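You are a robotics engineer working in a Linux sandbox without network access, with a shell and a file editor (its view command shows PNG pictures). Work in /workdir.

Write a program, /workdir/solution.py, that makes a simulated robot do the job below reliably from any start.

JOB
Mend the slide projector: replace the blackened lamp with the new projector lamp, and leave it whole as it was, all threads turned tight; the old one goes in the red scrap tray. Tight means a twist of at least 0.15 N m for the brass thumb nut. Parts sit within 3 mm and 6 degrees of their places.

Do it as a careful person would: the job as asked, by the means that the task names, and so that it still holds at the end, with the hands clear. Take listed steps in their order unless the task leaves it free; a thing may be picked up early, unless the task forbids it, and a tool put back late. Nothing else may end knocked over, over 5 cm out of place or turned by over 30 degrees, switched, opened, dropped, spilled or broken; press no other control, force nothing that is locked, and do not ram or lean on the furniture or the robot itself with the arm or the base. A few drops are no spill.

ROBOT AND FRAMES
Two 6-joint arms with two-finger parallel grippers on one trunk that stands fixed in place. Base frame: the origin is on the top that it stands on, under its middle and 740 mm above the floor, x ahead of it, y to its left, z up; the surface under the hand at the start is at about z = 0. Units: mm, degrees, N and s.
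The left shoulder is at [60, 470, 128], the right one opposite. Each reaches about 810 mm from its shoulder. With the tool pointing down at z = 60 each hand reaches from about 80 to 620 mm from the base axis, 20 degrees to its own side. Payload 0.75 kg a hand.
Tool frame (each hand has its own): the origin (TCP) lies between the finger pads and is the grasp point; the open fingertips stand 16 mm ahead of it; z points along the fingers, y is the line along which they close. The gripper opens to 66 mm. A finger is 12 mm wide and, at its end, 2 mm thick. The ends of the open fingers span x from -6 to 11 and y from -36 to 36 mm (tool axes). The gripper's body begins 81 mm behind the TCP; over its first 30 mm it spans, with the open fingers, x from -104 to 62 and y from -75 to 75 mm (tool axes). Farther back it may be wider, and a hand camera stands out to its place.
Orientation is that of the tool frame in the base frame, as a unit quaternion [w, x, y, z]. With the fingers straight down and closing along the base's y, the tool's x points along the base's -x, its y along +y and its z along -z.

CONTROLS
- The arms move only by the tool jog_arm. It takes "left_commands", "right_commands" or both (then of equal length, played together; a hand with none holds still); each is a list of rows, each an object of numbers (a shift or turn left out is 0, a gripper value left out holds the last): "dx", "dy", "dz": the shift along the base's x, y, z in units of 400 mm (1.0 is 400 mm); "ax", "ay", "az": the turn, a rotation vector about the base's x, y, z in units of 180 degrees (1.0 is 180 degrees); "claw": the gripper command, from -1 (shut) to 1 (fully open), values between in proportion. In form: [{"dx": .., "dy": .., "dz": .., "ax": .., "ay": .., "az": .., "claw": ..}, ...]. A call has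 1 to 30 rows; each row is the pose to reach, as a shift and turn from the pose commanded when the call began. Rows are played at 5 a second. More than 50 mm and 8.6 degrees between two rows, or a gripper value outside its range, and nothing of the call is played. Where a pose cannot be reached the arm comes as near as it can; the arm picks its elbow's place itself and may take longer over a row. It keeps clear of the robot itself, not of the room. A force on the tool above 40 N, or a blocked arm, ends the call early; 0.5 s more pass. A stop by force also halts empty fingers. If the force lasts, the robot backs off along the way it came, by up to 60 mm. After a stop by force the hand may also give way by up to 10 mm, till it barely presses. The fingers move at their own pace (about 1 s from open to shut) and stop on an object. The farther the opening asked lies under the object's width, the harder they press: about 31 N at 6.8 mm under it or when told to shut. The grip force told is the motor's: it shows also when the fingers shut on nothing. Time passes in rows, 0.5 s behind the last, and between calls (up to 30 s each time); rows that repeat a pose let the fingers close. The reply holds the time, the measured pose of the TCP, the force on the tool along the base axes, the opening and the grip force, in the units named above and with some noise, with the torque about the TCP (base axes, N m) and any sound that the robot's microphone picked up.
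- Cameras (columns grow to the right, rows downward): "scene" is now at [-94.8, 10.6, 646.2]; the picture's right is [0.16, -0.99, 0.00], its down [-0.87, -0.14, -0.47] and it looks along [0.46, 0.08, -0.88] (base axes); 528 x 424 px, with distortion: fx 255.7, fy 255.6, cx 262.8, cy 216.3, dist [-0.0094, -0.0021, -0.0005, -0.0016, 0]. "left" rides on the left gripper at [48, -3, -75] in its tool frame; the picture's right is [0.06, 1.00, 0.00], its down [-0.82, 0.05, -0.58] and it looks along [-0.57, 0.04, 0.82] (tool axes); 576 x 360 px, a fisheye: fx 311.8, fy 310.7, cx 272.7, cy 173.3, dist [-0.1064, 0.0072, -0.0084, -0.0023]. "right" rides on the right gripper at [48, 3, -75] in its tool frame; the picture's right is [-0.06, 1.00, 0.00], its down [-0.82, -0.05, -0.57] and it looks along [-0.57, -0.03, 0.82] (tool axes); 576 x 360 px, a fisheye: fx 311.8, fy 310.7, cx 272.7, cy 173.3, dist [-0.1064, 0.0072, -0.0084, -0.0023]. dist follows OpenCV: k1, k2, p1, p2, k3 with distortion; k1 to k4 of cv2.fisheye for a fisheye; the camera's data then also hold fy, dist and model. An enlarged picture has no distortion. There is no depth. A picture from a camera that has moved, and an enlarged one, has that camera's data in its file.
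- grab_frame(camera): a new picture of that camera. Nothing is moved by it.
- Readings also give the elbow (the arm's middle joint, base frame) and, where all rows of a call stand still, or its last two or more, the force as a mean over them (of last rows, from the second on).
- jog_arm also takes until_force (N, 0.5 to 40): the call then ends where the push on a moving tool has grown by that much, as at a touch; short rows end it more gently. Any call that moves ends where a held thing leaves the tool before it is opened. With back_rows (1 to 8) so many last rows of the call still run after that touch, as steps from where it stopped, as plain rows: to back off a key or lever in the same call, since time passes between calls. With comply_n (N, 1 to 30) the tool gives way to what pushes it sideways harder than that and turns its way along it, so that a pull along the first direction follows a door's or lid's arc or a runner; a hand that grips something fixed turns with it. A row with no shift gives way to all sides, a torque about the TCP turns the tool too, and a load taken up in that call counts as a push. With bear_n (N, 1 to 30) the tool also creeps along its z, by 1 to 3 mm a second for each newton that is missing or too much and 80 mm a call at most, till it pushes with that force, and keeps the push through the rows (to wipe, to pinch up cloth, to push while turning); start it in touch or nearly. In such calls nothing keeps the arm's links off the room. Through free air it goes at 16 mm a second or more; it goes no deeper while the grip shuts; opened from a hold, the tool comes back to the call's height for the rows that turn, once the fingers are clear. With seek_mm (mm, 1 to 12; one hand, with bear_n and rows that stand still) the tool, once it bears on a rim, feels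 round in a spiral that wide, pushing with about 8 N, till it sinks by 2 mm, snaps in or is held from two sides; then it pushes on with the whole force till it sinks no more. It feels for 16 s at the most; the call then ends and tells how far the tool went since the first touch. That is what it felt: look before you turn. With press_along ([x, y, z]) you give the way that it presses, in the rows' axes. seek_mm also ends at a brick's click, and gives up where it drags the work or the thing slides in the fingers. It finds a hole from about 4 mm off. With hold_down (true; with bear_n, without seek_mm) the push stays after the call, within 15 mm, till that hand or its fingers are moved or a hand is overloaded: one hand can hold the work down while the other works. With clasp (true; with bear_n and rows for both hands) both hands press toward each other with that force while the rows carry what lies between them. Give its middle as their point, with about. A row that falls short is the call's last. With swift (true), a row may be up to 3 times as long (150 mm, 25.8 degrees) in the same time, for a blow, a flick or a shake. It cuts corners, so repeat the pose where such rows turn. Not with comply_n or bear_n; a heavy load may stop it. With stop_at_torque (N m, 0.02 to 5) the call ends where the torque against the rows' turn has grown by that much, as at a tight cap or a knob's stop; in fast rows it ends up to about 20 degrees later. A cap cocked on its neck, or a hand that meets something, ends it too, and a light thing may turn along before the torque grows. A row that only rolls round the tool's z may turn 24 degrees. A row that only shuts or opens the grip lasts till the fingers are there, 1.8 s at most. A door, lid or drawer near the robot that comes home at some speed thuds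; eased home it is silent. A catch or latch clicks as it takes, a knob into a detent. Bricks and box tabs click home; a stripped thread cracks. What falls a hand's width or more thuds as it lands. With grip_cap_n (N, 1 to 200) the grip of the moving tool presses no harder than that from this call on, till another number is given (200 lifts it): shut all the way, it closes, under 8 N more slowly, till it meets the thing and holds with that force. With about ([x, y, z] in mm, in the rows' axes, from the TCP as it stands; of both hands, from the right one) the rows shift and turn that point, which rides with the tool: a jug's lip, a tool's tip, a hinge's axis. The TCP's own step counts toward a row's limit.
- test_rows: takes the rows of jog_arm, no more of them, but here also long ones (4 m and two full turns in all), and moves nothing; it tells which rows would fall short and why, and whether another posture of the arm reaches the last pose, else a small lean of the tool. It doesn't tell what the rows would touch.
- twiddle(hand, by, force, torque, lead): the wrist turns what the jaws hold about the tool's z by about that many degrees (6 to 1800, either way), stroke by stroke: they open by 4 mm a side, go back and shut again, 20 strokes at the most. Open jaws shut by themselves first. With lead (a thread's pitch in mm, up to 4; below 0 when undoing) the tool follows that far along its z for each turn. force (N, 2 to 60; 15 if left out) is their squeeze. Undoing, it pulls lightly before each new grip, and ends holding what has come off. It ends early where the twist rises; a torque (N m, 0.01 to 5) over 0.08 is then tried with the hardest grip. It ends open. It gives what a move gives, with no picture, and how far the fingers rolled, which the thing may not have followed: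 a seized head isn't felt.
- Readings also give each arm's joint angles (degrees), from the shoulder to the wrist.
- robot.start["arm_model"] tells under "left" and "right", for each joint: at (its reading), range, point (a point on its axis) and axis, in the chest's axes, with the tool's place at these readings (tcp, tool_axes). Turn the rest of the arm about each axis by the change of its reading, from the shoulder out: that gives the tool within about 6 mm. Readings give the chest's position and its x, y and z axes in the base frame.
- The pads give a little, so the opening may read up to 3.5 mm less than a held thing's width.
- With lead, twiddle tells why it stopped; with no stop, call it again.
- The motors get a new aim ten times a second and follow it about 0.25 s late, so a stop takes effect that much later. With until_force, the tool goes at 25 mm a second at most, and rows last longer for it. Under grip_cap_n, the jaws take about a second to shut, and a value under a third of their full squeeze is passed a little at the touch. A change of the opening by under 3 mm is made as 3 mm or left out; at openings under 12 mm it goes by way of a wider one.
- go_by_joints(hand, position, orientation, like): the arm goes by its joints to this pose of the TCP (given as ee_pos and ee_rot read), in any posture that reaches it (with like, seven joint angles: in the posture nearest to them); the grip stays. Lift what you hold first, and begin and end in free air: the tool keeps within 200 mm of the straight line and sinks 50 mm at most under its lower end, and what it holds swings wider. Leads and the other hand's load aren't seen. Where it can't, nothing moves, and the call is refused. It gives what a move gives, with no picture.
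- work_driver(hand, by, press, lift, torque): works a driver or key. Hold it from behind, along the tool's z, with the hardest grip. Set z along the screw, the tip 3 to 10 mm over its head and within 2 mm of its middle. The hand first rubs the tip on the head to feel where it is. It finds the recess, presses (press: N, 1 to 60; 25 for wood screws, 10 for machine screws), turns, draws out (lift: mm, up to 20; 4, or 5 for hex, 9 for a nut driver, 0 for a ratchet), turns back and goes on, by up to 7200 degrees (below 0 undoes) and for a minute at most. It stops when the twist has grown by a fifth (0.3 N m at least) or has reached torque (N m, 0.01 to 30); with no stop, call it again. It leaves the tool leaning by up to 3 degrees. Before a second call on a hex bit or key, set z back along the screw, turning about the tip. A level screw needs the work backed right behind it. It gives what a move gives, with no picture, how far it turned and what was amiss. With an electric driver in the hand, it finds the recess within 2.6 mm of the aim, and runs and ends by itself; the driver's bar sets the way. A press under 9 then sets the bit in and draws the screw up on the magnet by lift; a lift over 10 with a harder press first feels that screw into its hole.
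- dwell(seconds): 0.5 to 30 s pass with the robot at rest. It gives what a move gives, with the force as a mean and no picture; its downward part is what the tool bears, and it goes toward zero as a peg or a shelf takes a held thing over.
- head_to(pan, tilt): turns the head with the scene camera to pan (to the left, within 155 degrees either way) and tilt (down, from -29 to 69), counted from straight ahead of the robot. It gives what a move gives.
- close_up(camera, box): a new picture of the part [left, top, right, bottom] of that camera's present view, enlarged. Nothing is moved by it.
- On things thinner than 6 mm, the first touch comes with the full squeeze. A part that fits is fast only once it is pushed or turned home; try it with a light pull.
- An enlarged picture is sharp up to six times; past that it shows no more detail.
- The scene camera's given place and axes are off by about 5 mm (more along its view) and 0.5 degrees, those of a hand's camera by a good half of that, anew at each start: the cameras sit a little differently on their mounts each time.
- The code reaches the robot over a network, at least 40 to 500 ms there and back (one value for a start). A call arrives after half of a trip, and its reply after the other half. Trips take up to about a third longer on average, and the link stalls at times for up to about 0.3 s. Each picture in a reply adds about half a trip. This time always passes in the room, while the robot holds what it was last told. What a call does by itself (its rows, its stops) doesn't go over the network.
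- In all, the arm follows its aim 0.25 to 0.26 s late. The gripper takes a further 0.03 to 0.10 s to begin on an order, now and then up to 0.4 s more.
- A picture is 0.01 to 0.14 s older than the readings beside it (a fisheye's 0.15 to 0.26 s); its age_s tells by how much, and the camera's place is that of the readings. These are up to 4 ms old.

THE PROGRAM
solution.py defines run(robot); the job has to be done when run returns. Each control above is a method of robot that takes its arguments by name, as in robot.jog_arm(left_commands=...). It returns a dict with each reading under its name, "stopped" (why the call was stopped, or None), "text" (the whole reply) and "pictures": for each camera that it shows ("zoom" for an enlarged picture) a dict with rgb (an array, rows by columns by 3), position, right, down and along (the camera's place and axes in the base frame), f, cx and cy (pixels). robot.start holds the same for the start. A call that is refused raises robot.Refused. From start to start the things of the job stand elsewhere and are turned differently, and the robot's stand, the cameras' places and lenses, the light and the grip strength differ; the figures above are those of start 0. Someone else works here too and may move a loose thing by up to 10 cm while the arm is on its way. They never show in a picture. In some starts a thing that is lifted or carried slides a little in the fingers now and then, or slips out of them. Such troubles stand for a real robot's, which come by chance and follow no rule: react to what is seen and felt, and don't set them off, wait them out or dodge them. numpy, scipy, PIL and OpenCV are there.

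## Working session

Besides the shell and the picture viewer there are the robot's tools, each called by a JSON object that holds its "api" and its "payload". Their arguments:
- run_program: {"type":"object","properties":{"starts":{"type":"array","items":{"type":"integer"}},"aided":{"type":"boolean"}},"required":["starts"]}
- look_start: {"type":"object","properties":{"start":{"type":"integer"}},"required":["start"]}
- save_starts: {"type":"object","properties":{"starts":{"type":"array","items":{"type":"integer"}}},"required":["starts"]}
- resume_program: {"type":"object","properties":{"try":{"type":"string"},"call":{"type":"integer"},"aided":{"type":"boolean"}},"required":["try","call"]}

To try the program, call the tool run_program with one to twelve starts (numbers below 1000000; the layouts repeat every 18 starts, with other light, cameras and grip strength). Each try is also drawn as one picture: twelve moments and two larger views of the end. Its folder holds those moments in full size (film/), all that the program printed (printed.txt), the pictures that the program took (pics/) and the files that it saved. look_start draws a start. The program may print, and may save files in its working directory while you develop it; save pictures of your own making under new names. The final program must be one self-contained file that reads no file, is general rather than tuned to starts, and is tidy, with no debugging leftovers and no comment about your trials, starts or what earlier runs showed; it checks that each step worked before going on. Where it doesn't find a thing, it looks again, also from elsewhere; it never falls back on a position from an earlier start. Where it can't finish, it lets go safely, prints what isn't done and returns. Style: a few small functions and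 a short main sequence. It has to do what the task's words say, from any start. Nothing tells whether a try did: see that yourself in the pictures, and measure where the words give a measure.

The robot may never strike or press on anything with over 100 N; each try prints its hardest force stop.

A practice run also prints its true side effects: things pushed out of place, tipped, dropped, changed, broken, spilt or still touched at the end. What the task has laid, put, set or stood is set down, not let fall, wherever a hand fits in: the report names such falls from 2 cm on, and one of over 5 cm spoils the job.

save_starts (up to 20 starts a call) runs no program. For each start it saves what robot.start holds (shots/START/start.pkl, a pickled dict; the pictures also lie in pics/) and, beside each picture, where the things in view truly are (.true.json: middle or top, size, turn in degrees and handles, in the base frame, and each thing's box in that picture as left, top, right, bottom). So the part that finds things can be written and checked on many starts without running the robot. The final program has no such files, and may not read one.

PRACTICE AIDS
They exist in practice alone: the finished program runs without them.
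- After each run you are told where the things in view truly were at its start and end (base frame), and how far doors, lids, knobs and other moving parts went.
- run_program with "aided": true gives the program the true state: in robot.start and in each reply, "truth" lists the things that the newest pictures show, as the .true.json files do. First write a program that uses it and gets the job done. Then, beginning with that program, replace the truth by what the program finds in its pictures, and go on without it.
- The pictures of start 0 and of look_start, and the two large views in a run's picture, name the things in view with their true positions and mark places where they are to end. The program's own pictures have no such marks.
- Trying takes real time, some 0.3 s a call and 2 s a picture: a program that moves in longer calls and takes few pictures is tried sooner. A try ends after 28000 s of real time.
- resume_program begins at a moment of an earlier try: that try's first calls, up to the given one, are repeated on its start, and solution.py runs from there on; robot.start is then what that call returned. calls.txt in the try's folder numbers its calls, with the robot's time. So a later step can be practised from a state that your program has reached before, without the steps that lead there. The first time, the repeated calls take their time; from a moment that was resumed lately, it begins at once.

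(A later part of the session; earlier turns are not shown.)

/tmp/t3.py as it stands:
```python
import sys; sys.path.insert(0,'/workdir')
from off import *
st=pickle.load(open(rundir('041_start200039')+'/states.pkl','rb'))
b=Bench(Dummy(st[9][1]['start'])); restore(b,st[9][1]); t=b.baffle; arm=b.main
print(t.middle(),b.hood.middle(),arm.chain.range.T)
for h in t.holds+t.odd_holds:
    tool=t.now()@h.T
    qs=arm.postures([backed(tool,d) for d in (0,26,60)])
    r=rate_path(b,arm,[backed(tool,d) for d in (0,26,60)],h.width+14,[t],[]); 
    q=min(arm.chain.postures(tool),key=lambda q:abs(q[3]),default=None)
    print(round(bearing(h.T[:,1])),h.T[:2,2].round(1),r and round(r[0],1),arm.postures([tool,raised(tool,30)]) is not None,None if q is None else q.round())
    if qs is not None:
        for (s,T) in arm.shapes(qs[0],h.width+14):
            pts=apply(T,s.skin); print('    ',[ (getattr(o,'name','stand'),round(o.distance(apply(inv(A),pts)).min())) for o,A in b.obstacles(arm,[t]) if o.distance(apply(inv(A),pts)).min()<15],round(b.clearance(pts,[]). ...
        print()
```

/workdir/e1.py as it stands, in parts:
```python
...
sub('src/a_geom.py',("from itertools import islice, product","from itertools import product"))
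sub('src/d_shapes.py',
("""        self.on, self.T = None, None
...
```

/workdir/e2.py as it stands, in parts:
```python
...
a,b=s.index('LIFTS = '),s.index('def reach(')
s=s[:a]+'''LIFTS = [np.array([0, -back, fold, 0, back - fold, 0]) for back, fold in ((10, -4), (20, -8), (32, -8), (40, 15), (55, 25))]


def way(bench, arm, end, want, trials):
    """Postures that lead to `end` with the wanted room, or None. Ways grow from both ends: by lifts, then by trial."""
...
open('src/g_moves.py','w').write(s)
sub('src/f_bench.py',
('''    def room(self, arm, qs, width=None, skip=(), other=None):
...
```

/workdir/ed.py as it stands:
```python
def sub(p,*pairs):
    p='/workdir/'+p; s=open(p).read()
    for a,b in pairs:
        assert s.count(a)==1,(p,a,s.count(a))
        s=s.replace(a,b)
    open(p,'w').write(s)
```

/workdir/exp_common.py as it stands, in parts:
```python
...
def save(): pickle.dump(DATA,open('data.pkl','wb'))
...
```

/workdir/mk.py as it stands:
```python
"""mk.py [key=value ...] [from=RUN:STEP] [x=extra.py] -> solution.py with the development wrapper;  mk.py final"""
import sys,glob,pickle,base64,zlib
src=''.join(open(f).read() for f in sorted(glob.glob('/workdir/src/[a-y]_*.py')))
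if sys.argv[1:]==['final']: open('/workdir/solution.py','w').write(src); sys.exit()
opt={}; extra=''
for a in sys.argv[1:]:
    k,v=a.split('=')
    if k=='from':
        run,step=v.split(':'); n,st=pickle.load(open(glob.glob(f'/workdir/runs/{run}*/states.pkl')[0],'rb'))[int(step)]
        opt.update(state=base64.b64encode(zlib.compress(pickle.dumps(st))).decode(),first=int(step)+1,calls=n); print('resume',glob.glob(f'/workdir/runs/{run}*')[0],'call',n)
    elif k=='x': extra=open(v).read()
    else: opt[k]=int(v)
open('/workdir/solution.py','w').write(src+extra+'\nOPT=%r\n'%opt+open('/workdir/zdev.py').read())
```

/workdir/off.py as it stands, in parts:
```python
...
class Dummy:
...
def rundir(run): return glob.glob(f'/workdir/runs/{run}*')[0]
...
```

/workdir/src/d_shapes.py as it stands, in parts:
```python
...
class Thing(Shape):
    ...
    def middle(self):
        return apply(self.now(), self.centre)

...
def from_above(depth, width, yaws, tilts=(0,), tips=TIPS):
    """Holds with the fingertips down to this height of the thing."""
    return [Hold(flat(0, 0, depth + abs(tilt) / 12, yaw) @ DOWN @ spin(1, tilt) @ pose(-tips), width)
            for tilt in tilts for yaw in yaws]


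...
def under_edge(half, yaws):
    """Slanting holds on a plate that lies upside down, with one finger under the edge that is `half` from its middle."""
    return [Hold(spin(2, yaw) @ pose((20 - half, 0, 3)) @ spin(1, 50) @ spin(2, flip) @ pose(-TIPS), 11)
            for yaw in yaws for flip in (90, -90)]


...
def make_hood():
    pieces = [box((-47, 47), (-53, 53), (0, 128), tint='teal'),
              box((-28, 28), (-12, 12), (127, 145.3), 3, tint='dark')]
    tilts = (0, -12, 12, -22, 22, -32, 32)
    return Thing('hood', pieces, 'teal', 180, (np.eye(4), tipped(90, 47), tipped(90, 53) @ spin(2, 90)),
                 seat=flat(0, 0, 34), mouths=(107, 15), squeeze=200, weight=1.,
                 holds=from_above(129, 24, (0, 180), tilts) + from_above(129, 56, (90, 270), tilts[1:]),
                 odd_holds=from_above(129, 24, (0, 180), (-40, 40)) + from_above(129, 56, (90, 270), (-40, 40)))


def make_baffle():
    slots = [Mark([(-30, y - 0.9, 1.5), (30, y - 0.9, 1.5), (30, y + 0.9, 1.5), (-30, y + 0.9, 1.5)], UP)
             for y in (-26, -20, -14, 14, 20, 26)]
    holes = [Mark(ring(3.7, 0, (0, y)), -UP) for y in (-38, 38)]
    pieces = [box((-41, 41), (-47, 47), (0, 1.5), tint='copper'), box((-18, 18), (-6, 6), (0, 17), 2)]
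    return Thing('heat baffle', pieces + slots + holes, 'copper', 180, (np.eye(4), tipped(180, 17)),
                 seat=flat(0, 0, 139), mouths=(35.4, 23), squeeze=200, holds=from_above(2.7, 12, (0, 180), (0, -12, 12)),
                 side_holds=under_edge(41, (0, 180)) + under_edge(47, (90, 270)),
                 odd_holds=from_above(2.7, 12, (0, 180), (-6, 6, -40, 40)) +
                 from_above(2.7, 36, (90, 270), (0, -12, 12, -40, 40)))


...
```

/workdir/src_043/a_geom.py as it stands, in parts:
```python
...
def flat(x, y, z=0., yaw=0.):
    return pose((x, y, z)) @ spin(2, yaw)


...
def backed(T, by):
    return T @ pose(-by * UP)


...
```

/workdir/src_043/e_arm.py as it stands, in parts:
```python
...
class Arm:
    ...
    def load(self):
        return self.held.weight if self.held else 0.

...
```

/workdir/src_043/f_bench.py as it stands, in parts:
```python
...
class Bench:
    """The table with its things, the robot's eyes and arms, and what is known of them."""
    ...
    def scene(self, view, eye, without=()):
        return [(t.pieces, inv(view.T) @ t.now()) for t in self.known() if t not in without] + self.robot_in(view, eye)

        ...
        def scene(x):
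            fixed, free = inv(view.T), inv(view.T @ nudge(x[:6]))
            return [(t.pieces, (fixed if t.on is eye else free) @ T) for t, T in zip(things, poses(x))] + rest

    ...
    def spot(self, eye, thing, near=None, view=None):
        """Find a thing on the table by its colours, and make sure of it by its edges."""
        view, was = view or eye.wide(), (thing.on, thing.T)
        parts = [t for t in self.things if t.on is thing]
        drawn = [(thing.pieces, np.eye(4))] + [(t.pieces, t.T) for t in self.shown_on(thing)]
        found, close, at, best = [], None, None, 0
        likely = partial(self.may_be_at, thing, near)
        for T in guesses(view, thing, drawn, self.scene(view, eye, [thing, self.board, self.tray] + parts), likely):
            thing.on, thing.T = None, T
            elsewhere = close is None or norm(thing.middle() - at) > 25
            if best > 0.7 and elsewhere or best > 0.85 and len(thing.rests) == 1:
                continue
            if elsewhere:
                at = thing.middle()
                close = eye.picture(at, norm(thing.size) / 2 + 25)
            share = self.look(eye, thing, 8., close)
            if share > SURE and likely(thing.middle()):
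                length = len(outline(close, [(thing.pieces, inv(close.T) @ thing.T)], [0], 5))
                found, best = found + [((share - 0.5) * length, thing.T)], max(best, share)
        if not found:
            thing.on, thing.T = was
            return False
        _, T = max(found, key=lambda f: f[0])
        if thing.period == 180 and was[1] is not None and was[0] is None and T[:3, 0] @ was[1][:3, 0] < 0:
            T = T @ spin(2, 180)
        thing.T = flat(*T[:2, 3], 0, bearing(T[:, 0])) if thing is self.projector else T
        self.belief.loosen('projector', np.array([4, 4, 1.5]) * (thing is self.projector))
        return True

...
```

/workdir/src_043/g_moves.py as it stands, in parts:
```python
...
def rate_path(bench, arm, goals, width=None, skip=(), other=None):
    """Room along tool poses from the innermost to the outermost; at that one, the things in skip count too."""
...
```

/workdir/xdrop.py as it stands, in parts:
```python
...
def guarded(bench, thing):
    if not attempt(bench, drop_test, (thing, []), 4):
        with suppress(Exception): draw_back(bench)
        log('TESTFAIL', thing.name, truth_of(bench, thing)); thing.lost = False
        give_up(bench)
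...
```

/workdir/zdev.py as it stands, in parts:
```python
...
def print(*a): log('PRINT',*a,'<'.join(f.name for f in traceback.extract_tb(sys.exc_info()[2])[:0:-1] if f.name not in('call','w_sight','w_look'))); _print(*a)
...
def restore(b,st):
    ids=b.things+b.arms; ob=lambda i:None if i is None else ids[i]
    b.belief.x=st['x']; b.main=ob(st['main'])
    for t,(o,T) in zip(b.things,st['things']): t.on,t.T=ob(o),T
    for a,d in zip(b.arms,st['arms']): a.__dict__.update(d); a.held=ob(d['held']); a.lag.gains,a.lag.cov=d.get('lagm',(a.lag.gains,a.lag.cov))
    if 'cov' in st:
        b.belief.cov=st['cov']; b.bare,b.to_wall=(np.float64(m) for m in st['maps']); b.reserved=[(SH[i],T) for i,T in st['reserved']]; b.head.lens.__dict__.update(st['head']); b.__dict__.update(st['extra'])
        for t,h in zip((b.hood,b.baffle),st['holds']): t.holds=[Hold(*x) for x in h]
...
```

View /workdir/pics/a.png

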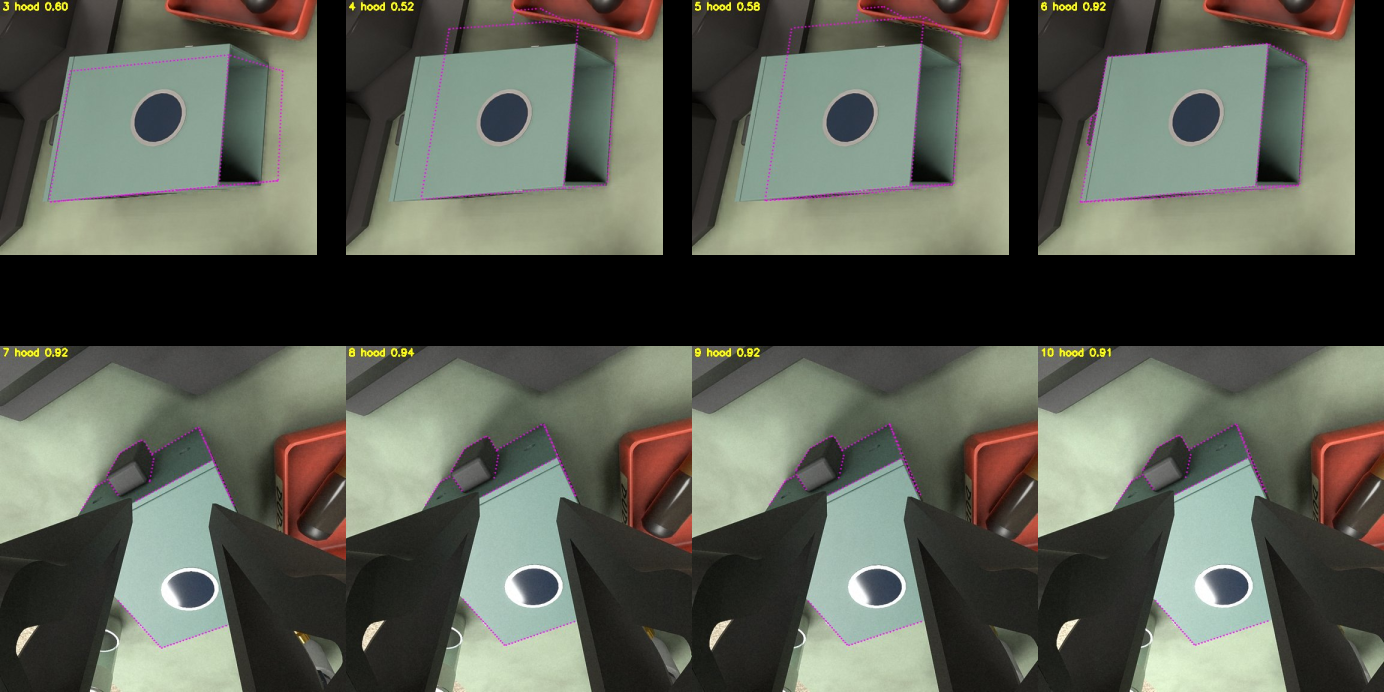

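```bash
cd /workdir && cat > /tmp/t2.py <<'EOF'
from off import *
st=pickle.load(open(rundir('044_start300009')+'/states.pkl','rb')); print(st.keys()); k=min(st); b=Bench(Dummy(st[k][1]['start'])); restore(b,st[k][1])
t=b.hood; print(t.middle(), t.T[:3,:3])
for arm in b.arms:
  for tilt in (40,50,60,70,-40,-50,-60,-70):
    for h in from_above(129,24,(0,180),(tilt,)):
      tool=t.T@h.T
      r=rate_path(b,arm,[backed(tool,d) for d in (0,26,60)],38,[t],[])
      if r: print(arm.side,tilt,tool[:3,3].round(),tool[:3,2].round(2),r and (round(r[0],1),r[1][0].round()))
EOF
python3 /tmp/t2.py; sed -n 20,32p runs/044_start300009/log.txt | cut -c1-150;  sed -n 290,305p runs/044_start300009/calls.txt
```

```text
dict_keys([8, 9, 7, 11, 12, 10, 14, 15, 13])
[-41.95 290.08  50.21] [[ 0.01  1.   -0.03]
 [ 0.01  0.03  1.  ]
 [ 1.   -0.01 -0.01]]
left 70 [-44. 356.  65.] [ 0.   -0.36 -0.93] (-33.4, array([157., -41., 159., -21.,  54.,  77.]))
382.1 l go<lift_out<pick B[-160.8  280.   179.6] ln[ 0.7 -0.2] j6 -6 lag[-3.6 -2.3 14.6 -0.5] F[-1.5, -1.1, -7.4] Mz0.07 w23.7/27.0  
  FIT2 l look<lift_out<pick 0.84 n356 0.0s  | hood 0.94 [-0.8 -0.1 -2.   0.1 -0.1  0. ]
   -> hood [-159.   280.5  105.7] axis [-0.01  0.01  1.  ] yaw -141 inhand [ -0.9   0.2 130.7] [-0.01  0.   -1.  ] err [ 2.  -1.5 -4.7] tilt [0]
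383.4 l swing<swing<drop_test B[-122.5  313.4  247.5] ln[ 0.3 -0.6] j6 -6 lag F[-0.1, -0.2, -6.7] Mz0.03 w23.7/26.7  
384.9 l swing<swing<drop_test B[-33.2 186.3 350.9] ln[ 0.3 -0. ] j6 -6 lag F[1.1, 4.6, -8.4] Mz0.04 w23.7/27.2  
387.2 l jaws<drop_now<drop_test B[  9.5 155.5 352.8] ln[-0.1 -0.3] j6 -15 lag[1.  0.4 7.2 0.2] F[-1.1, 1.2, -0.2] Mz0.0 w0.0/21.7  
DROP hood [-33. 188. 277.] v [ 15. -10.  -0.] ['heard: thud']
PRINT Trouble: the hood is not where it should be lose<drop_now<drop_test
388.4 l jaws<back_off<recover B[  9.6 155.7 352.9] ln[-0.1 -0.3] j6 -15 lag[0.8 0.2 7.1 0.2] F[-0.3, 1.8, -2.2] Mz0.02 w30.0/0.0  
389.7 l go<back_off<recover B[  9.8 156.4 388. ] ln[-0.2 -0.3] j6 -15 lag[0.8 0.1 6.1 0.3] F[-0.3, 4.8, -6.3] Mz-0.02 w30.0/0.0  
392.4 l swing<swing<rest B[273.1 472.7 346.5] ln[4.3 1.1] j6 -0 lag F[2.1, -0.2, 4.0] Mz-0.08 w30.0/0.0  
  FIT3 h look<spot<find 0.60 n350 0.5s  | hood 0.67 [-2.5 -7.8 -2.  -4.3 -1.8 -3.7]
   -> hood [-47.2 288.9  53. ] axis [-0.1   0.99  0.  ] yaw -174 err [ 6.2  0.1 -6. ] tilt [90]
290 380.0 s jog_arm
291 380.9 s jog_arm
292 382.1 s jog_arm
293 382.2 s close_up
294 383.4 s go_by_joints
295 384.9 s go_by_joints
296 386.0 s jog_arm
297 387.2 s jog_arm
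298 388.4 s jog_arm
299 389.7 s jog_arm
300 392.4 s go_by_joints
301 392.5 s grab_frame
302 392.7 s close_up
303 394.8 s grab_frame
304 398.0 s go_by_joints
305 398.1 s close_up
```

```bash
cd /workdir && python3 - <<'EOF'
from ed import sub
sub('src/d_shapes.py',
('''    tilts = (0, -12, 12, -22, 22, -32, 32)
''','''    tilts, steep = (0, -12, 12, -22, 22, -32, 32), (-40, 40, -52, 52, -65, 65)
'''),
('''odd_holds=from_above(129, 24, (0, 180), (-40, 40)) + from_above(129, 56, (90, 270), (-40, 40)))''',
'''odd_holds=from_above(129, 24, (0, 180), steep) + from_above(129, 56, (90, 270), steep))'''))
sub('src/f_bench.py',
("T[:3, 0] @ was[1][:3, 0] < 0:","np.sum(T[:3, :2] * was[1][:3, :2]) < 0:"))
EOF
sed -i 's/drop_test, (thing, \[\]), 4)/drop_test, (thing, []), 3)/' xdrop.py; ls runs | grep 042; ./mkdrop.sh 042_start300010 2 "hood hood"
```

```text
042_start300009
042_start300010
042_start300011
042_start300013
042_start300014
042_start300015
042_start300016
042_start300017
042_start300019
042_start300021
042_start300022
042_start300023
resume /workdir/runs/042_start300010 call 283
```

{"api": "resume_program", "payload": {"try": "042_start300010", "call": 283, "aided": true}}

```text
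start 300010: the program ran to its end; ended at 1165 s after 424 calls; force stops 0; side effects: none; picture: runs/045_start300010/film.png
truly, at the start (base frame, mm): slide projector middle [184.0, 91.0, 87.0], turned 38.0 degrees; lamp hood middle [132.0, 50.0, 107.0], turned 38.0 degrees; new projector lamp middle [353.0, 182.0, 24.0], turned 56.0 degrees; brass thumb nut middle [156.0, 21.0, 178.0], turned 38.0 degrees; brass thumb nut middle [109.0, 80.0, 178.0], turned 38.0 degrees; scrap top [-4.0, -202.0, 4.0], turned 49.0 degrees; spare lamp parts board middle [352.0, 226.0, 11.0], turned 33.0 degrees
truly, at the end (base frame, mm): slide projector middle [184.0, 91.0, 87.0], turned 38.0 degrees; lamp chimney middle [259.0, 320.0, 50.0], turned 82.0 degrees; copper heat baffle middle [137.0, 244.0, 9.0], turned 48.0 degrees; lamp hood middle [-213.0, 147.0, 50.0], turned 75.0 degrees; new projector lamp middle [353.0, 182.0, 24.0], turned 56.0 degrees; brass thumb nut middle [61.0, 183.0, 16.0], turned 103.0 degrees; brass thumb nut middle [-20.0, 121.0, 16.0], turned 93.0 degrees; blackened lamp middle [-14.0, -188.0, 20.0], turned 140.0 degrees; scrap top [-7.0, -200.0, 4.0], turned 49.0 degrees; spare lamp parts board middle [352.0, 226.0, 11.0], turned 33.0 degrees
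truly, parts that move: toaster browning dial turns from 0 (shut) to 250 (open) degrees: 100 at the start, 100 to 100 on the way, 100 at the end; toaster cancel button slides from 0 (shut) to 2 (open) mm: -0 at the start, -0 to -0 on the way, -0 at the end
Trouble: the hood is not where it should be
Trouble: the hood is not to be found
Trouble: the hood is not to be found
Trouble: the hood is not to be found
Trouble: the hood is not to be found
Trouble: the hood is not to be found
Done.
```

```bash
cd /workdir && grep  "DROP\|TRUTH\|TEST\|->\|PRINT" runs/045_start300010/log.txt | cut -c1-170 | sed -n 4,40p
```

```text
DROP hood [ -6. 201. 256.] v [ 7. -7. -0.] ['heard: thud']
PRINT Trouble: the hood is not where it should be lose<drop_now<drop_test
   -> hood [498.1 484.3  47. ] axis [-0.31 -0.95  0.  ] yaw -108 err [-711.1 -337.3    3. ] tilt [90]
   -> hood [493.8 486.7  53. ] axis [-0.31 -0.95  0.  ] yaw -18 err [-706.8 -339.7   -3. ] tilt [90]
   -> hood [489.2 483.2  53. ] axis [ 0.1  -0.99  0.  ] yaw 6 err [-702.2 -336.2   -3. ] tilt [90]
   -> hood [413.7 495.4  72.6] axis [0. 0. 1.] yaw 84 err [-626.7 -348.4  -22.7] tilt [90]
   -> hood [348.  423.7  53. ] axis [-0.91  0.41  0.  ] yaw -114 err [-561.  -276.7   -3. ] tilt [90]
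   -> hood [346.  432.4  47. ] axis [-0.98  0.21  0.  ] yaw 168 err [-559.  -285.4    3. ] tilt [90]
   -> hood [380.4 479.9  47. ] axis [-1.  0.  0.] yaw 180 err [-593.4 -332.9    3. ] tilt [90]
   -> hood [386.6 496.5  47. ] axis [-0.98 -0.21  0.  ] yaw -168 err [-599.6 -349.5    3. ] tilt [90]
   -> hood [-103.5  110.8   47. ] axis [ 0.67 -0.74  0.  ] yaw -48 err [-109.5   36.2    3. ] tilt [90]
   -> hood [128.  146.9  47. ] axis [0.81 0.59 0.  ] yaw 36 err [-341.     0.1    3. ] tilt [90]
   -> hood [-93.8 116.6  53. ] axis [ 0.67 -0.74  0.  ] yaw 42 err [-119.2   30.4   -3. ] tilt [90]
   -> hood [-103.5  105.4   53. ] axis [ 0.81 -0.59  0.  ] yaw 54 err [-109.5   41.6   -3. ] tilt [90]
   -> hood [-76.4 416.6  47. ] axis [-0.67 -0.74  0.  ] yaw -132 err [-136.6 -269.6    3. ] tilt [90]
   -> hood [-75.9 420.4  53. ] axis [-0.5  -0.87  0.  ] yaw -30 err [-137.1 -273.4   -3. ] tilt [90]
   -> hood [-52.9 397.4  53. ] axis [-0.67 -0.74  0.  ] yaw -42 err [-160.1 -250.4   -3. ] tilt [90]
   -> hood [-32.3 424.7  53. ] axis [-0.81 -0.59  0.  ] yaw -54 err [-180.7 -277.7   -3. ] tilt [90]
   -> hood [568.4 176.   47. ] axis [-0.91  0.41  0.  ] yaw 156 err [-781.4  -29.     3. ] tilt [90]
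   -> hood [580.4 185.6  47. ] axis [-0.98  0.21  0.  ] yaw 168 err [-793.4  -38.6    3. ] tilt [90]
   -> hood [530.9 167.   47. ] axis [-0.81  0.59  0.  ] yaw 144 err [-743.9  -20.     3. ] tilt [90]
   -> hood [568.  207.6  47. ] axis [-0.98 -0.21  0.  ] yaw -168 err [-781.   -60.6    3. ] tilt [90]
   -> hood [ 229.4 -362.4   47. ] axis [-0.5   0.87  0.  ] yaw 120 err [-442.4  509.4    3. ] tilt [90]
   -> hood [ 243.4 -358.2   47. ] axis [-0.67  0.74  0.  ] yaw 132 err [-456.4  505.2    3. ] tilt [90]
   -> hood [ 189.4 -333.9   53. ] axis [-0.31  0.95  0.  ] yaw -162 err [-402.4  480.9   -3. ] tilt [90]
   -> hood [ 208.7 -340.    53. ] axis [-0.5   0.87  0.  ] yaw -150 err [-421.7  487.    -3. ] tilt [90]
   -> hood [-99.9  27.9  47. ] axis [0.31 0.95 0.  ] yaw 72 err [-113.1  119.1    3. ] tilt [90]
   -> hood [-91.9  47.6  53. ] axis [0.31 0.95 0.  ] yaw 162 err [-121.1   99.4   -3. ] tilt [90]
   -> hood [-102.1   99.9   53. ] axis [0.81 0.59 0.  ] yaw 126 err [-110.9   47.1   -3. ] tilt [90]
   -> hood [-100.5  119.1   53. ] axis [0.91 0.41 0.  ] yaw 114 err [-112.5   27.9   -3. ] tilt [90]
   -> hood [-74.7 423.6  53. ] axis [-0.31 -0.95  0.  ] yaw -18 err [-138.3 -276.6   -3. ] tilt [90]
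   -> hood [-52.1 425.6  53. ] axis [-0.5  -0.87  0.  ] yaw -30 err [-160.9 -278.6   -3. ] tilt [90]
   -> hood [ 499.4 -139.1   47. ] axis [-0.31  0.95  0.  ] yaw 108 err [-712.4  286.1    3. ] tilt [90]
   -> hood [-80.8 399.9  53. ] axis [-0.5  -0.87  0.  ] yaw -30 err [-132.2 -252.9   -3. ] tilt [90]
   -> hood [324.6 565.   53. ] axis [-0.91 -0.41  0.  ] yaw -66 err [-537.6 -418.    -3. ] tilt [90]
   -> hood [-128.3  235.1   72.6] axis [0. 0. 1.] yaw 24 err [-84.7 -88.1 -22.7] tilt [90]
   -> hood [362.1 541.8  47. ] axis [-1.  0.  0.] yaw 180 err [-575.1 -394.8    3. ] tilt [90]
```

```bash
cd /workdir && ls runs/045_start300010/pics/*scene.png | head -3; python3 - <<'EOF'
import glob
from PIL import Image
f=sorted(glob.glob('/workdir/runs/045_start300010/pics/*scene.png'))[1]
Image.open(f).resize((1056,848)).save('/workdir/pics/a.png')
EOF
```

```text
runs/045_start300010/pics/355_scene.png
runs/045_start300010/pics/356_scene.png
runs/045_start300010/pics/429_scene.png
```

View /workdir/pics/a.png

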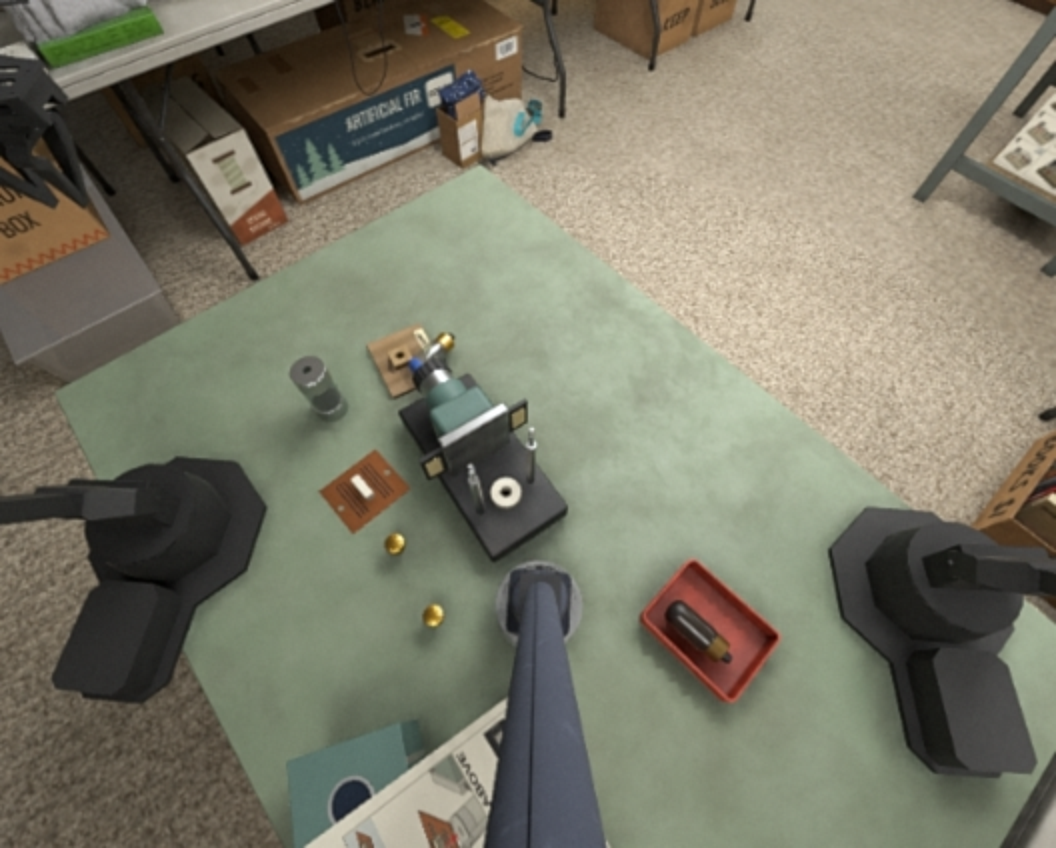

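```bash
cd /workdir && rm -r src && cp -r src_043 src && python3 mk.py final && python3 unused.py; awk 'length>120{print FILENAME": "FNR}' src/*.py; (time python3 fake.py /tmp/p.png 0 1 2 3 4 5 6 7 8 > /tmp/f1.txt 2>&1 &  python3 fake.py /tmp/p2.png 9 10 11 12 13 14 15 16 17 > /tmp/f2.txt 2>&1; wait) 2>&1 | grep real; cut -c1-150 /tmp/f1.txt /tmp/f2.txt | tail -40
```

```text
229 functions
src/d_shapes.py: 101
src/d_shapes.py: 150
real	1m17.653s
0 left ok calls 290 swings 70 t 7 []
1 left ok calls 290 swings 70 t 13 ['way5/4/1s', 'pass the new lamp on:54/-4']
2 left ok calls 291 swings 71 t 7 []
3 left ok calls 298 swings 78 t 13 ['pass the new lamp on:54/-4']
4 left ok calls 317 swings 76 t 7 ['put the old lamp down:144/-8']
5 left ok calls 290 swings 70 t 6 []
6 left ok calls 294 swings 74 t 6 []
7 left ok calls 293 swings 73 t 8 []
8 right ok calls 291 swings 71 t 10 []
9 left ok calls 314 swings 73 t 14 ['way2/2/0s', 'way2/2/0s', 'way5/2/0s', 'way5/2/0s', 'way2/3/0s']
10 right ok calls 293 swings 73 t 6 []
11 left ok calls 319 swings 78 t 7 []
12 right ok calls 286 swings 66 t 6 []
13 left ok calls 317 swings 76 t 10 ['put the old lamp down:144/-6']
14 left ok calls 318 swings 77 t 8 ['way5/3/0s', 'way5/3/0s']
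15 left ok calls 296 swings 76 t 12 ['way2/3/0s', 'way5/3/1s']
16 right ok calls 324 swings 83 t 18 ['put the old lamp down:144/-1', 'take the new lamp:108/-7', 'take the new lamp:108/-11', 'take the new lamp:108/
17 left ok calls 292 swings 72 t 6 ['way5/3/0s']
```

```bash
cd /workdir && python3 - <<'EOF'
from ed import sub
sub('src/d_shapes.py',
('''    """Slanting holds on a plate that lies upside down, with one finger under the edge that is `half` from its middle."""
''','''    """Slanting holds on an upturned plate, with a finger under the edge that is `half` from its middle."""
'''),
('''                 seat=flat(0, 0, 139), mouths=(35.4, 23), squeeze=200, holds=from_above(2.7, 12, (0, 180), (0, -12, 12)),
''','''                 seat=flat(0, 0, 139), mouths=(35.4, 23), squeeze=200,
                 holds=from_above(2.7, 12, (0, 180), (0, -12, 12)),
'''))
EOF
awk 'length>120{print FILENAME": "FNR}' src/*.py; rm -r src_043; cp -r src src_046; python3 mk.py raw=1 tries=5
```

```text
(no output)
```

{"api": "run_program", "payload": {"starts": [400014,400015,400016,400020,400021,400022,400023,400025,400026,400027,400028,400030], "aided": true}}

```text
start 400014: the program ran to its end; ended at 1037 s after 659 calls; force stops 0; side effects: none; picture: runs/046_start400014/film.png
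truly, at the start (base frame, mm): slide projector middle [149.0, 99.0, 87.0], turned -87.0 degrees; lamp hood middle [146.0, 164.0, 107.0], turned -87.0 degrees; new projector lamp middle [234.0, -230.0, 24.0], turned -48.0 degrees; brass thumb nut middle [108.0, 163.0, 178.0], turned -87.0 degrees; brass thumb nut middle [184.0, 166.0, 178.0], turned -87.0 degrees; scrap top [260.0, 330.0, 4.0], turned -104.0 degrees; projector leaflet middle [563.0, 394.0, 133.0], turned -96.0 degrees; red scrap tray middle [260.0, 330.0, 15.0], turned -104.0 degrees; spare lamp parts board middle [268.0, -240.0, 11.0], turned -69.0 degrees
truly, at the end (base frame, mm): slide projector middle [149.0, 98.0, 87.0], turned -87.0 degrees; lamp hood middle [147.0, 163.0, 106.0], turned -87.0 degrees; new projector lamp middle [146.0, 164.0, 79.0], turned 51.0 degrees; brass thumb nut middle [108.0, 163.0, 178.0], turned -44.0 degrees; brass thumb nut middle [184.0, 166.0, 178.0], turned -46.0 degrees; blackened lamp middle [268.0, 321.0, 20.0], turned 148.0 degrees; scrap top [260.0, 329.0, 4.0], turned -104.0 degrees; red scrap tray middle [260.0, 329.0, 15.0], turned -104.0 degrees; projector leaflet middle [563.0, 394.0, 133.0], turned -96.0 degrees; spare lamp parts board middle [269.0, -240.0, 11.0], turned -69.0 degrees
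truly, parts that move: toaster browning dial turns from 0 (shut) to 250 (open) degrees: 100 at the start, 100 to 100 on the way, 100 at the end
Done.

start 400015: the program ran to its end; ended at 894 s after 610 calls; force stops 0; side effects: none; picture: runs/046_start400015/film.png
truly, at the start (base frame, mm): slide projector middle [185.0, 13.0, 87.0], turned -84.0 degrees; lamp hood middle [179.0, 79.0, 107.0], turned -84.0 degrees; new projector lamp middle [195.0, -228.0, 24.0], turned -127.0 degrees; brass thumb nut middle [141.0, 75.0, 178.0], turned -84.0 degrees; brass thumb nut middle [217.0, 82.0, 178.0], turned -84.0 degrees; scrap top [173.0, 290.0, 4.0], turned -111.0 degrees; red scrap tray middle [173.0, 290.0, 15.0], turned -111.0 degrees; projector leaflet middle [555.0, 399.0, 133.0], turned -96.0 degrees; spare lamp parts board middle [169.0, -263.0, 11.0], turned -74.0 degrees
truly, at the end (base frame, mm): slide projector middle [186.0, 13.0, 87.0], turned -84.0 degrees; lamp hood middle [179.0, 79.0, 106.0], turned -84.0 degrees; new projector lamp middle [179.0, 79.0, 79.0], turned -4.0 degrees; brass thumb nut middle [141.0, 75.0, 178.0], turned -43.0 degrees; brass thumb nut middle [217.0, 82.0, 178.0], turned -42.0 degrees; blackened lamp middle [160.0, 292.0, 20.0], turned 130.0 degrees; scrap top [173.0, 290.0, 4.0], turned -111.0 degrees; projector leaflet middle [555.0, 399.0, 133.0], turned -96.0 degrees; red scrap tray middle [173.0, 290.0, 15.0], turned -111.0 degrees; spare lamp parts board middle [169.0, -264.0, 11.0], turned -74.0 degrees; toaster browning dial middle [80.0, 731.0, 38.0], turned to 100.0 degrees (shut 0.0, open 250.0)
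truly, parts that move: toaster browning dial turns from 0 (shut) to 250 (open) degrees: 100 at the start, 100 to 100 on the way, 100 at the end
Done.

start 400016: the program ran to its end; ended at 951 s after 680 calls; force stops 0; side effects: none; picture: runs/046_start400016/film.png
truly, at the start (base frame, mm): slide projector middle [246.0, 37.0, 87.0], turned -114.0 degrees; lamp hood middle [273.0, 97.0, 107.0], turned -114.0 degrees; new projector lamp middle [270.0, -278.0, 24.0], turned 91.0 degrees; brass thumb nut middle [239.0, 113.0, 178.0], turned -114.0 degrees; brass thumb nut middle [308.0, 81.0, 178.0], turned -114.0 degrees; scrap top [223.0, 345.0, 4.0], turned -68.0 degrees; red scrap tray middle [223.0, 345.0, 15.0], turned -68.0 degrees; spare lamp parts board middle [233.0, -244.0, 11.0], turned -77.0 degrees; projector leaflet middle [543.0, 413.0, 133.0], turned -89.0 degrees
truly, at the end (base frame, mm): slide projector middle [246.0, 37.0, 87.0], turned -114.0 degrees; lamp hood middle [272.0, 96.0, 106.0], turned -115.0 degrees; new projector lamp middle [273.0, 97.0, 79.0], turned -33.0 degrees; brass thumb nut middle [239.0, 113.0, 178.0], turned -75.0 degrees; brass thumb nut middle [308.0, 81.0, 178.0], turned -77.0 degrees; blackened lamp middle [222.0, 352.0, 20.0], turned -25.0 degrees; scrap top [223.0, 345.0, 4.0], turned -68.0 degrees; red scrap tray middle [223.0, 345.0, 15.0], turned -68.0 degrees; projector leaflet middle [543.0, 413.0, 133.0], turned -89.0 degrees; spare lamp parts board middle [233.0, -243.0, 11.0], turned -77.0 degrees
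truly, parts that move: toaster browning dial turns from 0 (shut) to 250 (open) degrees: 100 at the start, 100 to 100 on the way, 100 at the end; toaster lever slides from 0 (shut) to 76 (open) mm: -0 at the start, -0 to -0 on the way, -0 at the end
Done.

start 400020: the program ran to its end; ended at 924 s after 708 calls; force stops 0; side effects: none; picture: runs/046_start400020/film.png
truly, at the start (base frame, mm): slide projector middle [221.0, -26.0, 87.0], turned -120.0 degrees; lamp hood middle [254.0, 31.0, 107.0], turned -120.0 degrees; new projector lamp middle [275.0, -318.0, 24.0], turned 139.0 degrees; brass thumb nut middle [222.0, 50.0, 178.0], turned -120.0 degrees; brass thumb nut middle [287.0, 12.0, 178.0], turned -120.0 degrees; scrap top [203.0, 387.0, 4.0], turned -119.0 degrees; spare lamp parts board middle [243.0, -279.0, 11.0], turned -103.0 degrees; red scrap tray middle [203.0, 387.0, 15.0], turned -119.0 degrees
truly, at the end (base frame, mm): slide projector middle [221.0, -26.0, 87.0], turned -120.0 degrees; lamp hood middle [253.0, 30.0, 106.0], turned -121.0 degrees; new projector lamp middle [254.0, 31.0, 79.0], turned -75.0 degrees; brass thumb nut middle [222.0, 50.0, 178.0], turned -84.0 degrees; brass thumb nut middle [287.0, 12.0, 178.0], turned -86.0 degrees; blackened lamp middle [212.0, 400.0, 20.0], turned -15.0 degrees; scrap top [203.0, 387.0, 4.0], turned -119.0 degrees; red scrap tray middle [203.0, 387.0, 15.0], turned -119.0 degrees; projector leaflet middle [540.0, 409.0, 133.0], turned -90.0 degrees; spare lamp parts board middle [243.0, -279.0, 11.0], turned -103.0 degrees
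truly, parts that move: toaster browning dial turns from 0 (shut) to 250 (open) degrees: 100 at the start, 100 to 100 on the way, 100 at the end; toaster cancel button slides from 0 (shut) to 2 (open) mm: -0 at the start, -0 to -0 on the way, -0 at the end
Trouble: the thumb nut is not where it should be
Done.

start 400021: the program ran to its end; ended at 909 s after 631 calls; force stops 0; side effects: none; picture: runs/046_start400021/film.png
truly, at the start (base frame, mm): slide projector middle [258.0, 19.0, 87.0], turned -130.0 degrees; lamp hood middle [300.0, 70.0, 107.0], turned -130.0 degrees; new projector lamp middle [165.0, -312.0, 24.0], turned 67.0 degrees; brass thumb nut middle [270.0, 94.0, 178.0], turned -130.0 degrees; brass thumb nut middle [329.0, 46.0, 178.0], turned -130.0 degrees; scrap top [105.0, 289.0, 4.0], turned -129.0 degrees; red scrap tray middle [105.0, 289.0, 15.0], turned -129.0 degrees; spare lamp parts board middle [145.0, -270.0, 11.0], turned -101.0 degrees; projector leaflet middle [469.0, 402.0, 133.0], turned -95.0 degrees
truly, at the end (base frame, mm): slide projector middle [258.0, 19.0, 87.0], turned -130.0 degrees; lamp hood middle [299.0, 71.0, 106.0], turned -130.0 degrees; new projector lamp middle [300.0, 70.0, 79.0], turned -52.0 degrees; brass thumb nut middle [270.0, 94.0, 178.0], turned -90.0 degrees; brass thumb nut middle [329.0, 46.0, 178.0], turned -79.0 degrees; blackened lamp middle [112.0, 281.0, 20.0], turned -54.0 degrees; scrap top [105.0, 289.0, 4.0], turned -129.0 degrees; projector leaflet middle [469.0, 402.0, 133.0], turned -95.0 degrees; spare lamp parts board middle [145.0, -270.0, 11.0], turned -102.0 degrees; red scrap tray middle [105.0, 289.0, 15.0], turned -129.0 degrees
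Done.

start 400022: the program ran to its end; ended at 1306 s after 747 calls; force stops 0; side effects: none; picture: runs/046_start400022/film.png
truly, at the start (base frame, mm): slide projector middle [291.0, 11.0, 87.0], turned 102.0 degrees; lamp hood middle [304.0, -54.0, 107.0], turned 102.0 degrees; new projector lamp middle [316.0, 172.0, 16.0], turned -130.0 degrees; brass thumb nut middle [341.0, -46.0, 178.0], turned 102.0 degrees; brass thumb nut middle [267.0, -61.0, 178.0], turned 102.0 degrees; scrap top [40.0, -166.0, 4.0], turned 72.0 degrees; red scrap tray middle [40.0, -166.0, 15.0], turned 72.0 degrees; spare lamp parts board middle [442.0, 297.0, 11.0], turned 18.0 degrees
truly, at the end (base frame, mm): slide projector middle [291.0, 11.0, 87.0], turned 101.0 degrees; lamp hood middle [305.0, -55.0, 106.0], turned 101.0 degrees; new projector lamp middle [304.0, -54.0, 79.0], turned -124.0 degrees; brass thumb nut middle [341.0, -47.0, 178.0], turned 142.0 degrees; brass thumb nut middle [267.0, -61.0, 178.0], turned 106.0 degrees; blackened lamp middle [17.0, -158.0, 20.0], turned -29.0 degrees; scrap top [41.0, -166.0, 4.0], turned 72.0 degrees; spare lamp parts board middle [442.0, 297.0, 11.0], turned 18.0 degrees
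truly, parts that move: toaster browning dial turns from 0 (shut) to 250 (open) degrees: 100 at the start, 100 to 100 on the way, 100 at the end
Done.

start 400023: the program ran to its end; ended at 1067 s after 645 calls; force stops 0; side effects: none; picture: runs/046_start400023/film.png
truly, at the start (base frame, mm): slide projector middle [215.0, 179.0, 87.0], turned 9.0 degrees; lamp hood middle [150.0, 168.0, 107.0], turned 9.0 degrees; new projector lamp middle [489.0, 305.0, 24.0], turned -119.0 degrees; brass thumb nut middle [156.0, 130.0, 178.0], turned 9.0 degrees; brass thumb nut middle [144.0, 205.0, 178.0], turned 9.0 degrees; scrap top [25.0, -204.0, 4.0], turned 26.0 degrees; spare lamp parts board middle [483.0, 269.0, 11.0], turned 55.0 degrees
truly, at the end (base frame, mm): slide projector middle [215.0, 179.0, 87.0], turned 9.0 degrees; lamp hood middle [150.0, 168.0, 106.0], turned 10.0 degrees; brass thumb nut middle [156.0, 130.0, 178.0], turned 45.0 degrees; brass thumb nut middle [144.0, 205.0, 178.0], turned 51.0 degrees; blackened lamp middle [28.0, -201.0, 20.0], turned 117.0 degrees; scrap top [25.0, -203.0, 4.0], turned 26.0 degrees; spare lamp parts board middle [483.0, 269.0, 11.0], turned 55.0 degrees
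truly, parts that move: toaster browning dial turns from 0 (shut) to 250 (open) degrees: 100 at the start, 100 to 100 on the way, 100 at the end; toaster cancel button slides from 0 (shut) to 2 (open) mm: -0 at the start, -0 to -0 on the way, -0 at the end
Done.

start 400025: the program ran to its end; ended at 855 s after 669 calls; force stops 0; side effects: none; picture: runs/046_start400025/film.png
truly, at the start (base frame, mm): slide projector middle [253.0, 118.0, 87.0], turned 13.0 degrees; lamp hood middle [189.0, 103.0, 107.0], turned 13.0 degrees; new projector lamp middle [335.0, 381.0, 16.0], turned -60.0 degrees; brass thumb nut middle [197.0, 66.0, 178.0], turned 13.0 degrees; brass thumb nut middle [180.0, 140.0, 178.0], turned 13.0 degrees; scrap top [61.0, -152.0, 4.0], turned 82.0 degrees; spare lamp parts board middle [433.0, 258.0, 11.0], turned 56.0 degrees
truly, at the end (base frame, mm): slide projector middle [253.0, 118.0, 87.0], turned 13.0 degrees; lamp hood middle [189.0, 103.0, 106.0], turned 13.0 degrees; new projector lamp middle [189.0, 103.0, 79.0], turned 46.0 degrees; brass thumb nut middle [197.0, 66.0, 178.0], turned 51.0 degrees; brass thumb nut middle [180.0, 140.0, 178.0], turned 53.0 degrees; blackened lamp middle [65.0, -156.0, 20.0], turned -7.0 degrees; scrap top [57.0, -151.0, 4.0], turned 82.0 degrees; spare lamp parts board middle [433.0, 258.0, 11.0], turned 56.0 degrees
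truly, parts that move: toaster browning dial turns from 0 (shut) to 250 (open) degrees: 100 at the start, 100 to 100 on the way, 100 at the end; toaster cancel button slides from 0 (shut) to 2 (open) mm: -0 at the start, -0 to -0 on the way, -0 at the end
Done.

start 400026: the program ran to its end; ended at 1028 s after 658 calls; force stops 0; side effects: none; picture: runs/046_start400026/film.png
truly, at the start (base frame, mm): slide projector middle [181.0, -22.0, 87.0], turned 84.0 degrees; lamp hood middle [174.0, -88.0, 107.0], turned 84.0 degrees; new projector lamp middle [109.0, 261.0, 24.0], turned -17.0 degrees; brass thumb nut middle [212.0, -92.0, 178.0], turned 84.0 degrees; brass thumb nut middle [137.0, -84.0, 178.0], turned 84.0 degrees; scrap top [155.0, -295.0, 4.0], turned 56.0 degrees; red scrap tray middle [155.0, -295.0, 15.0], turned 56.0 degrees; spare lamp parts board middle [80.0, 252.0, 11.0], turned 65.0 degrees
truly, at the end (base frame, mm): slide projector middle [182.0, -22.0, 87.0], turned 84.0 degrees; lamp hood middle [174.0, -87.0, 106.0], turned 84.0 degrees; new projector lamp middle [174.0, -88.0, 79.0], turned 153.0 degrees; brass thumb nut middle [212.0, -92.0, 178.0], turned 123.0 degrees; brass thumb nut middle [137.0, -84.0, 178.0], turned 129.0 degrees; blackened lamp middle [150.0, -286.0, 20.0], turned 116.0 degrees; scrap top [155.0, -295.0, 4.0], turned 56.0 degrees; toaster browning dial middle [270.0, -682.0, 38.0], turned to 100.0 degrees (shut 0.0, open 250.0); toaster cancel button middle [330.0, -685.0, 38.0], slid to -0.0 (shut 0.0, open 2.0); toaster lever middle [300.0, -791.0, 126.0], slid to -0.0 (shut 0.0, open 76.0); red scrap tray middle [155.0, -295.0, 15.0], turned 56.0 degrees; toaster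 middle [300.0, -822.0, 95.0], turned 180.0 degrees; spare lamp parts board middle [80.0, 252.0, 11.0], turned 65.0 degrees
truly, parts that move: toaster browning dial turns from 0 (shut) to 250 (open) degrees: 100 at the start, 100 to 100 on the way, 100 at the end; toaster cancel button slides from 0 (shut) to 2 (open) mm: -0 at the start, -0 to -0 on the way, -0 at the end; toaster lever slides from 0 (shut) to 76 (open) mm: -0 at the start, -0 to -0 on the way, -0 at the end; kettle switch turns from 0 (shut) to 14 (open) degrees: 0 at the start, 0 to 0 on the way, 0 at the end
Done.

start 400027: the program ran to its end; ended at 1030 s after 648 calls; force stops 0; side effects: none; picture: runs/046_start400027/film.png
truly, at the start (base frame, mm): slide projector middle [215.0, 105.0, 87.0], turned 19.0 degrees; lamp hood middle [152.0, 84.0, 107.0], turned 19.0 degrees; new projector lamp middle [417.0, 273.0, 24.0], turned 12.0 degrees; brass thumb nut middle [164.0, 48.0, 178.0], turned 19.0 degrees; brass thumb nut middle [140.0, 120.0, 178.0], turned 19.0 degrees; scrap top [20.0, -179.0, 4.0], turned 42.0 degrees; spare lamp parts board middle [467.0, 273.0, 11.0], turned 43.0 degrees
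truly, at the end (base frame, mm): slide projector middle [215.0, 105.0, 87.0], turned 19.0 degrees; lamp hood middle [153.0, 83.0, 106.0], turned 19.0 degrees; new projector lamp middle [152.0, 84.0, 79.0], turned 99.0 degrees; brass thumb nut middle [164.0, 48.0, 178.0], turned 58.0 degrees; brass thumb nut middle [140.0, 120.0, 178.0], turned 63.0 degrees; blackened lamp middle [22.0, -177.0, 20.0], turned 133.0 degrees; scrap top [20.0, -179.0, 4.0], turned 42.0 degrees; spare lamp parts board middle [467.0, 273.0, 11.0], turned 43.0 degrees
truly, parts that move: toaster browning dial turns from 0 (shut) to 250 (open) degrees: 100 at the start, 100 to 100 on the way, 100 at the end
Done.

start 400028: the program ran to its end; ended at 956 s after 695 calls; force stops 0; side effects: none; picture: runs/046_start400028/film.png
truly, at the start (base frame, mm): slide projector middle [216.0, 128.0, 87.0], turned 2.0 degrees; lamp hood middle [150.0, 125.0, 107.0], turned 2.0 degrees; new projector lamp middle [428.0, 285.0, 24.0], turned -30.0 degrees; brass thumb nut middle [151.0, 87.0, 178.0], turned 2.0 degrees; brass thumb nut middle [148.0, 163.0, 178.0], turned 2.0 degrees; scrap top [31.0, -219.0, 4.0], turned 9.0 degrees; spare lamp parts board middle [459.0, 251.0, 11.0], turned 24.0 degrees
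truly, at the end (base frame, mm): slide projector middle [216.0, 128.0, 87.0], turned 2.0 degrees; lamp hood middle [150.0, 125.0, 106.0], turned 2.0 degrees; new projector lamp middle [150.0, 125.0, 79.0], turned 62.0 degrees; brass thumb nut middle [151.0, 87.0, 178.0], turned 45.0 degrees; brass thumb nut middle [148.0, 163.0, 178.0], turned 42.0 degrees; blackened lamp middle [32.0, -200.0, 20.0], turned 99.0 degrees; scrap top [32.0, -218.0, 4.0], turned 9.0 degrees; spare lamp parts board middle [459.0, 251.0, 11.0], turned 24.0 degrees
truly, parts that move: toaster browning dial turns from 0 (shut) to 250 (open) degrees: 100 at the start, 100 to 100 on the way, 100 at the end
Done.

start 400030: the program ran to its end; ended at 1172 s after 797 calls; force stops 0; side effects: none; picture: runs/046_start400030/film.png
truly, at the start (base frame, mm): slide projector middle [199.0, -66.0, 87.0], turned -49.0 degrees; lamp hood middle [155.0, -16.0, 107.0], turned -49.0 degrees; new projector lamp middle [103.0, -280.0, 24.0], turned -77.0 degrees; brass thumb nut middle [127.0, -41.0, 178.0], turned -49.0 degrees; brass thumb nut middle [184.0, 9.0, 178.0], turned -49.0 degrees; scrap top [51.0, 254.0, 4.0], turned -85.0 degrees; projector leaflet middle [389.0, 338.0, 133.0], turned -93.0 degrees; spare lamp parts board middle [111.0, -311.0, 11.0], turned -114.0 degrees; typewriter 1 key middle [385.0, 822.0, 78.0], slid to -0.0 (shut 0.0, open 10.0)
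truly, at the end (base frame, mm): slide projector middle [198.0, -67.0, 87.0], turned -48.0 degrees; lamp hood middle [153.0, -19.0, 106.0], turned -48.0 degrees; brass thumb nut middle [125.0, -43.0, 178.0], turned -4.0 degrees; brass thumb nut middle [182.0, 8.0, 178.0], turned -127.0 degrees; blackened lamp middle [61.0, 251.0, 20.0], turned 5.0 degrees; scrap top [51.0, 254.0, 4.0], turned -85.0 degrees; projector leaflet middle [389.0, 338.0, 133.0], turned -93.0 degrees; spare lamp parts board middle [111.0, -311.0, 11.0], turned -114.0 degrees
truly, parts that move: typewriter 1 key slides from 0 (shut) to 10 (open) mm: -0 at the start, -0 to -0 on the way, -0 at the end
Trouble: the left arm does not reach
Done.
```

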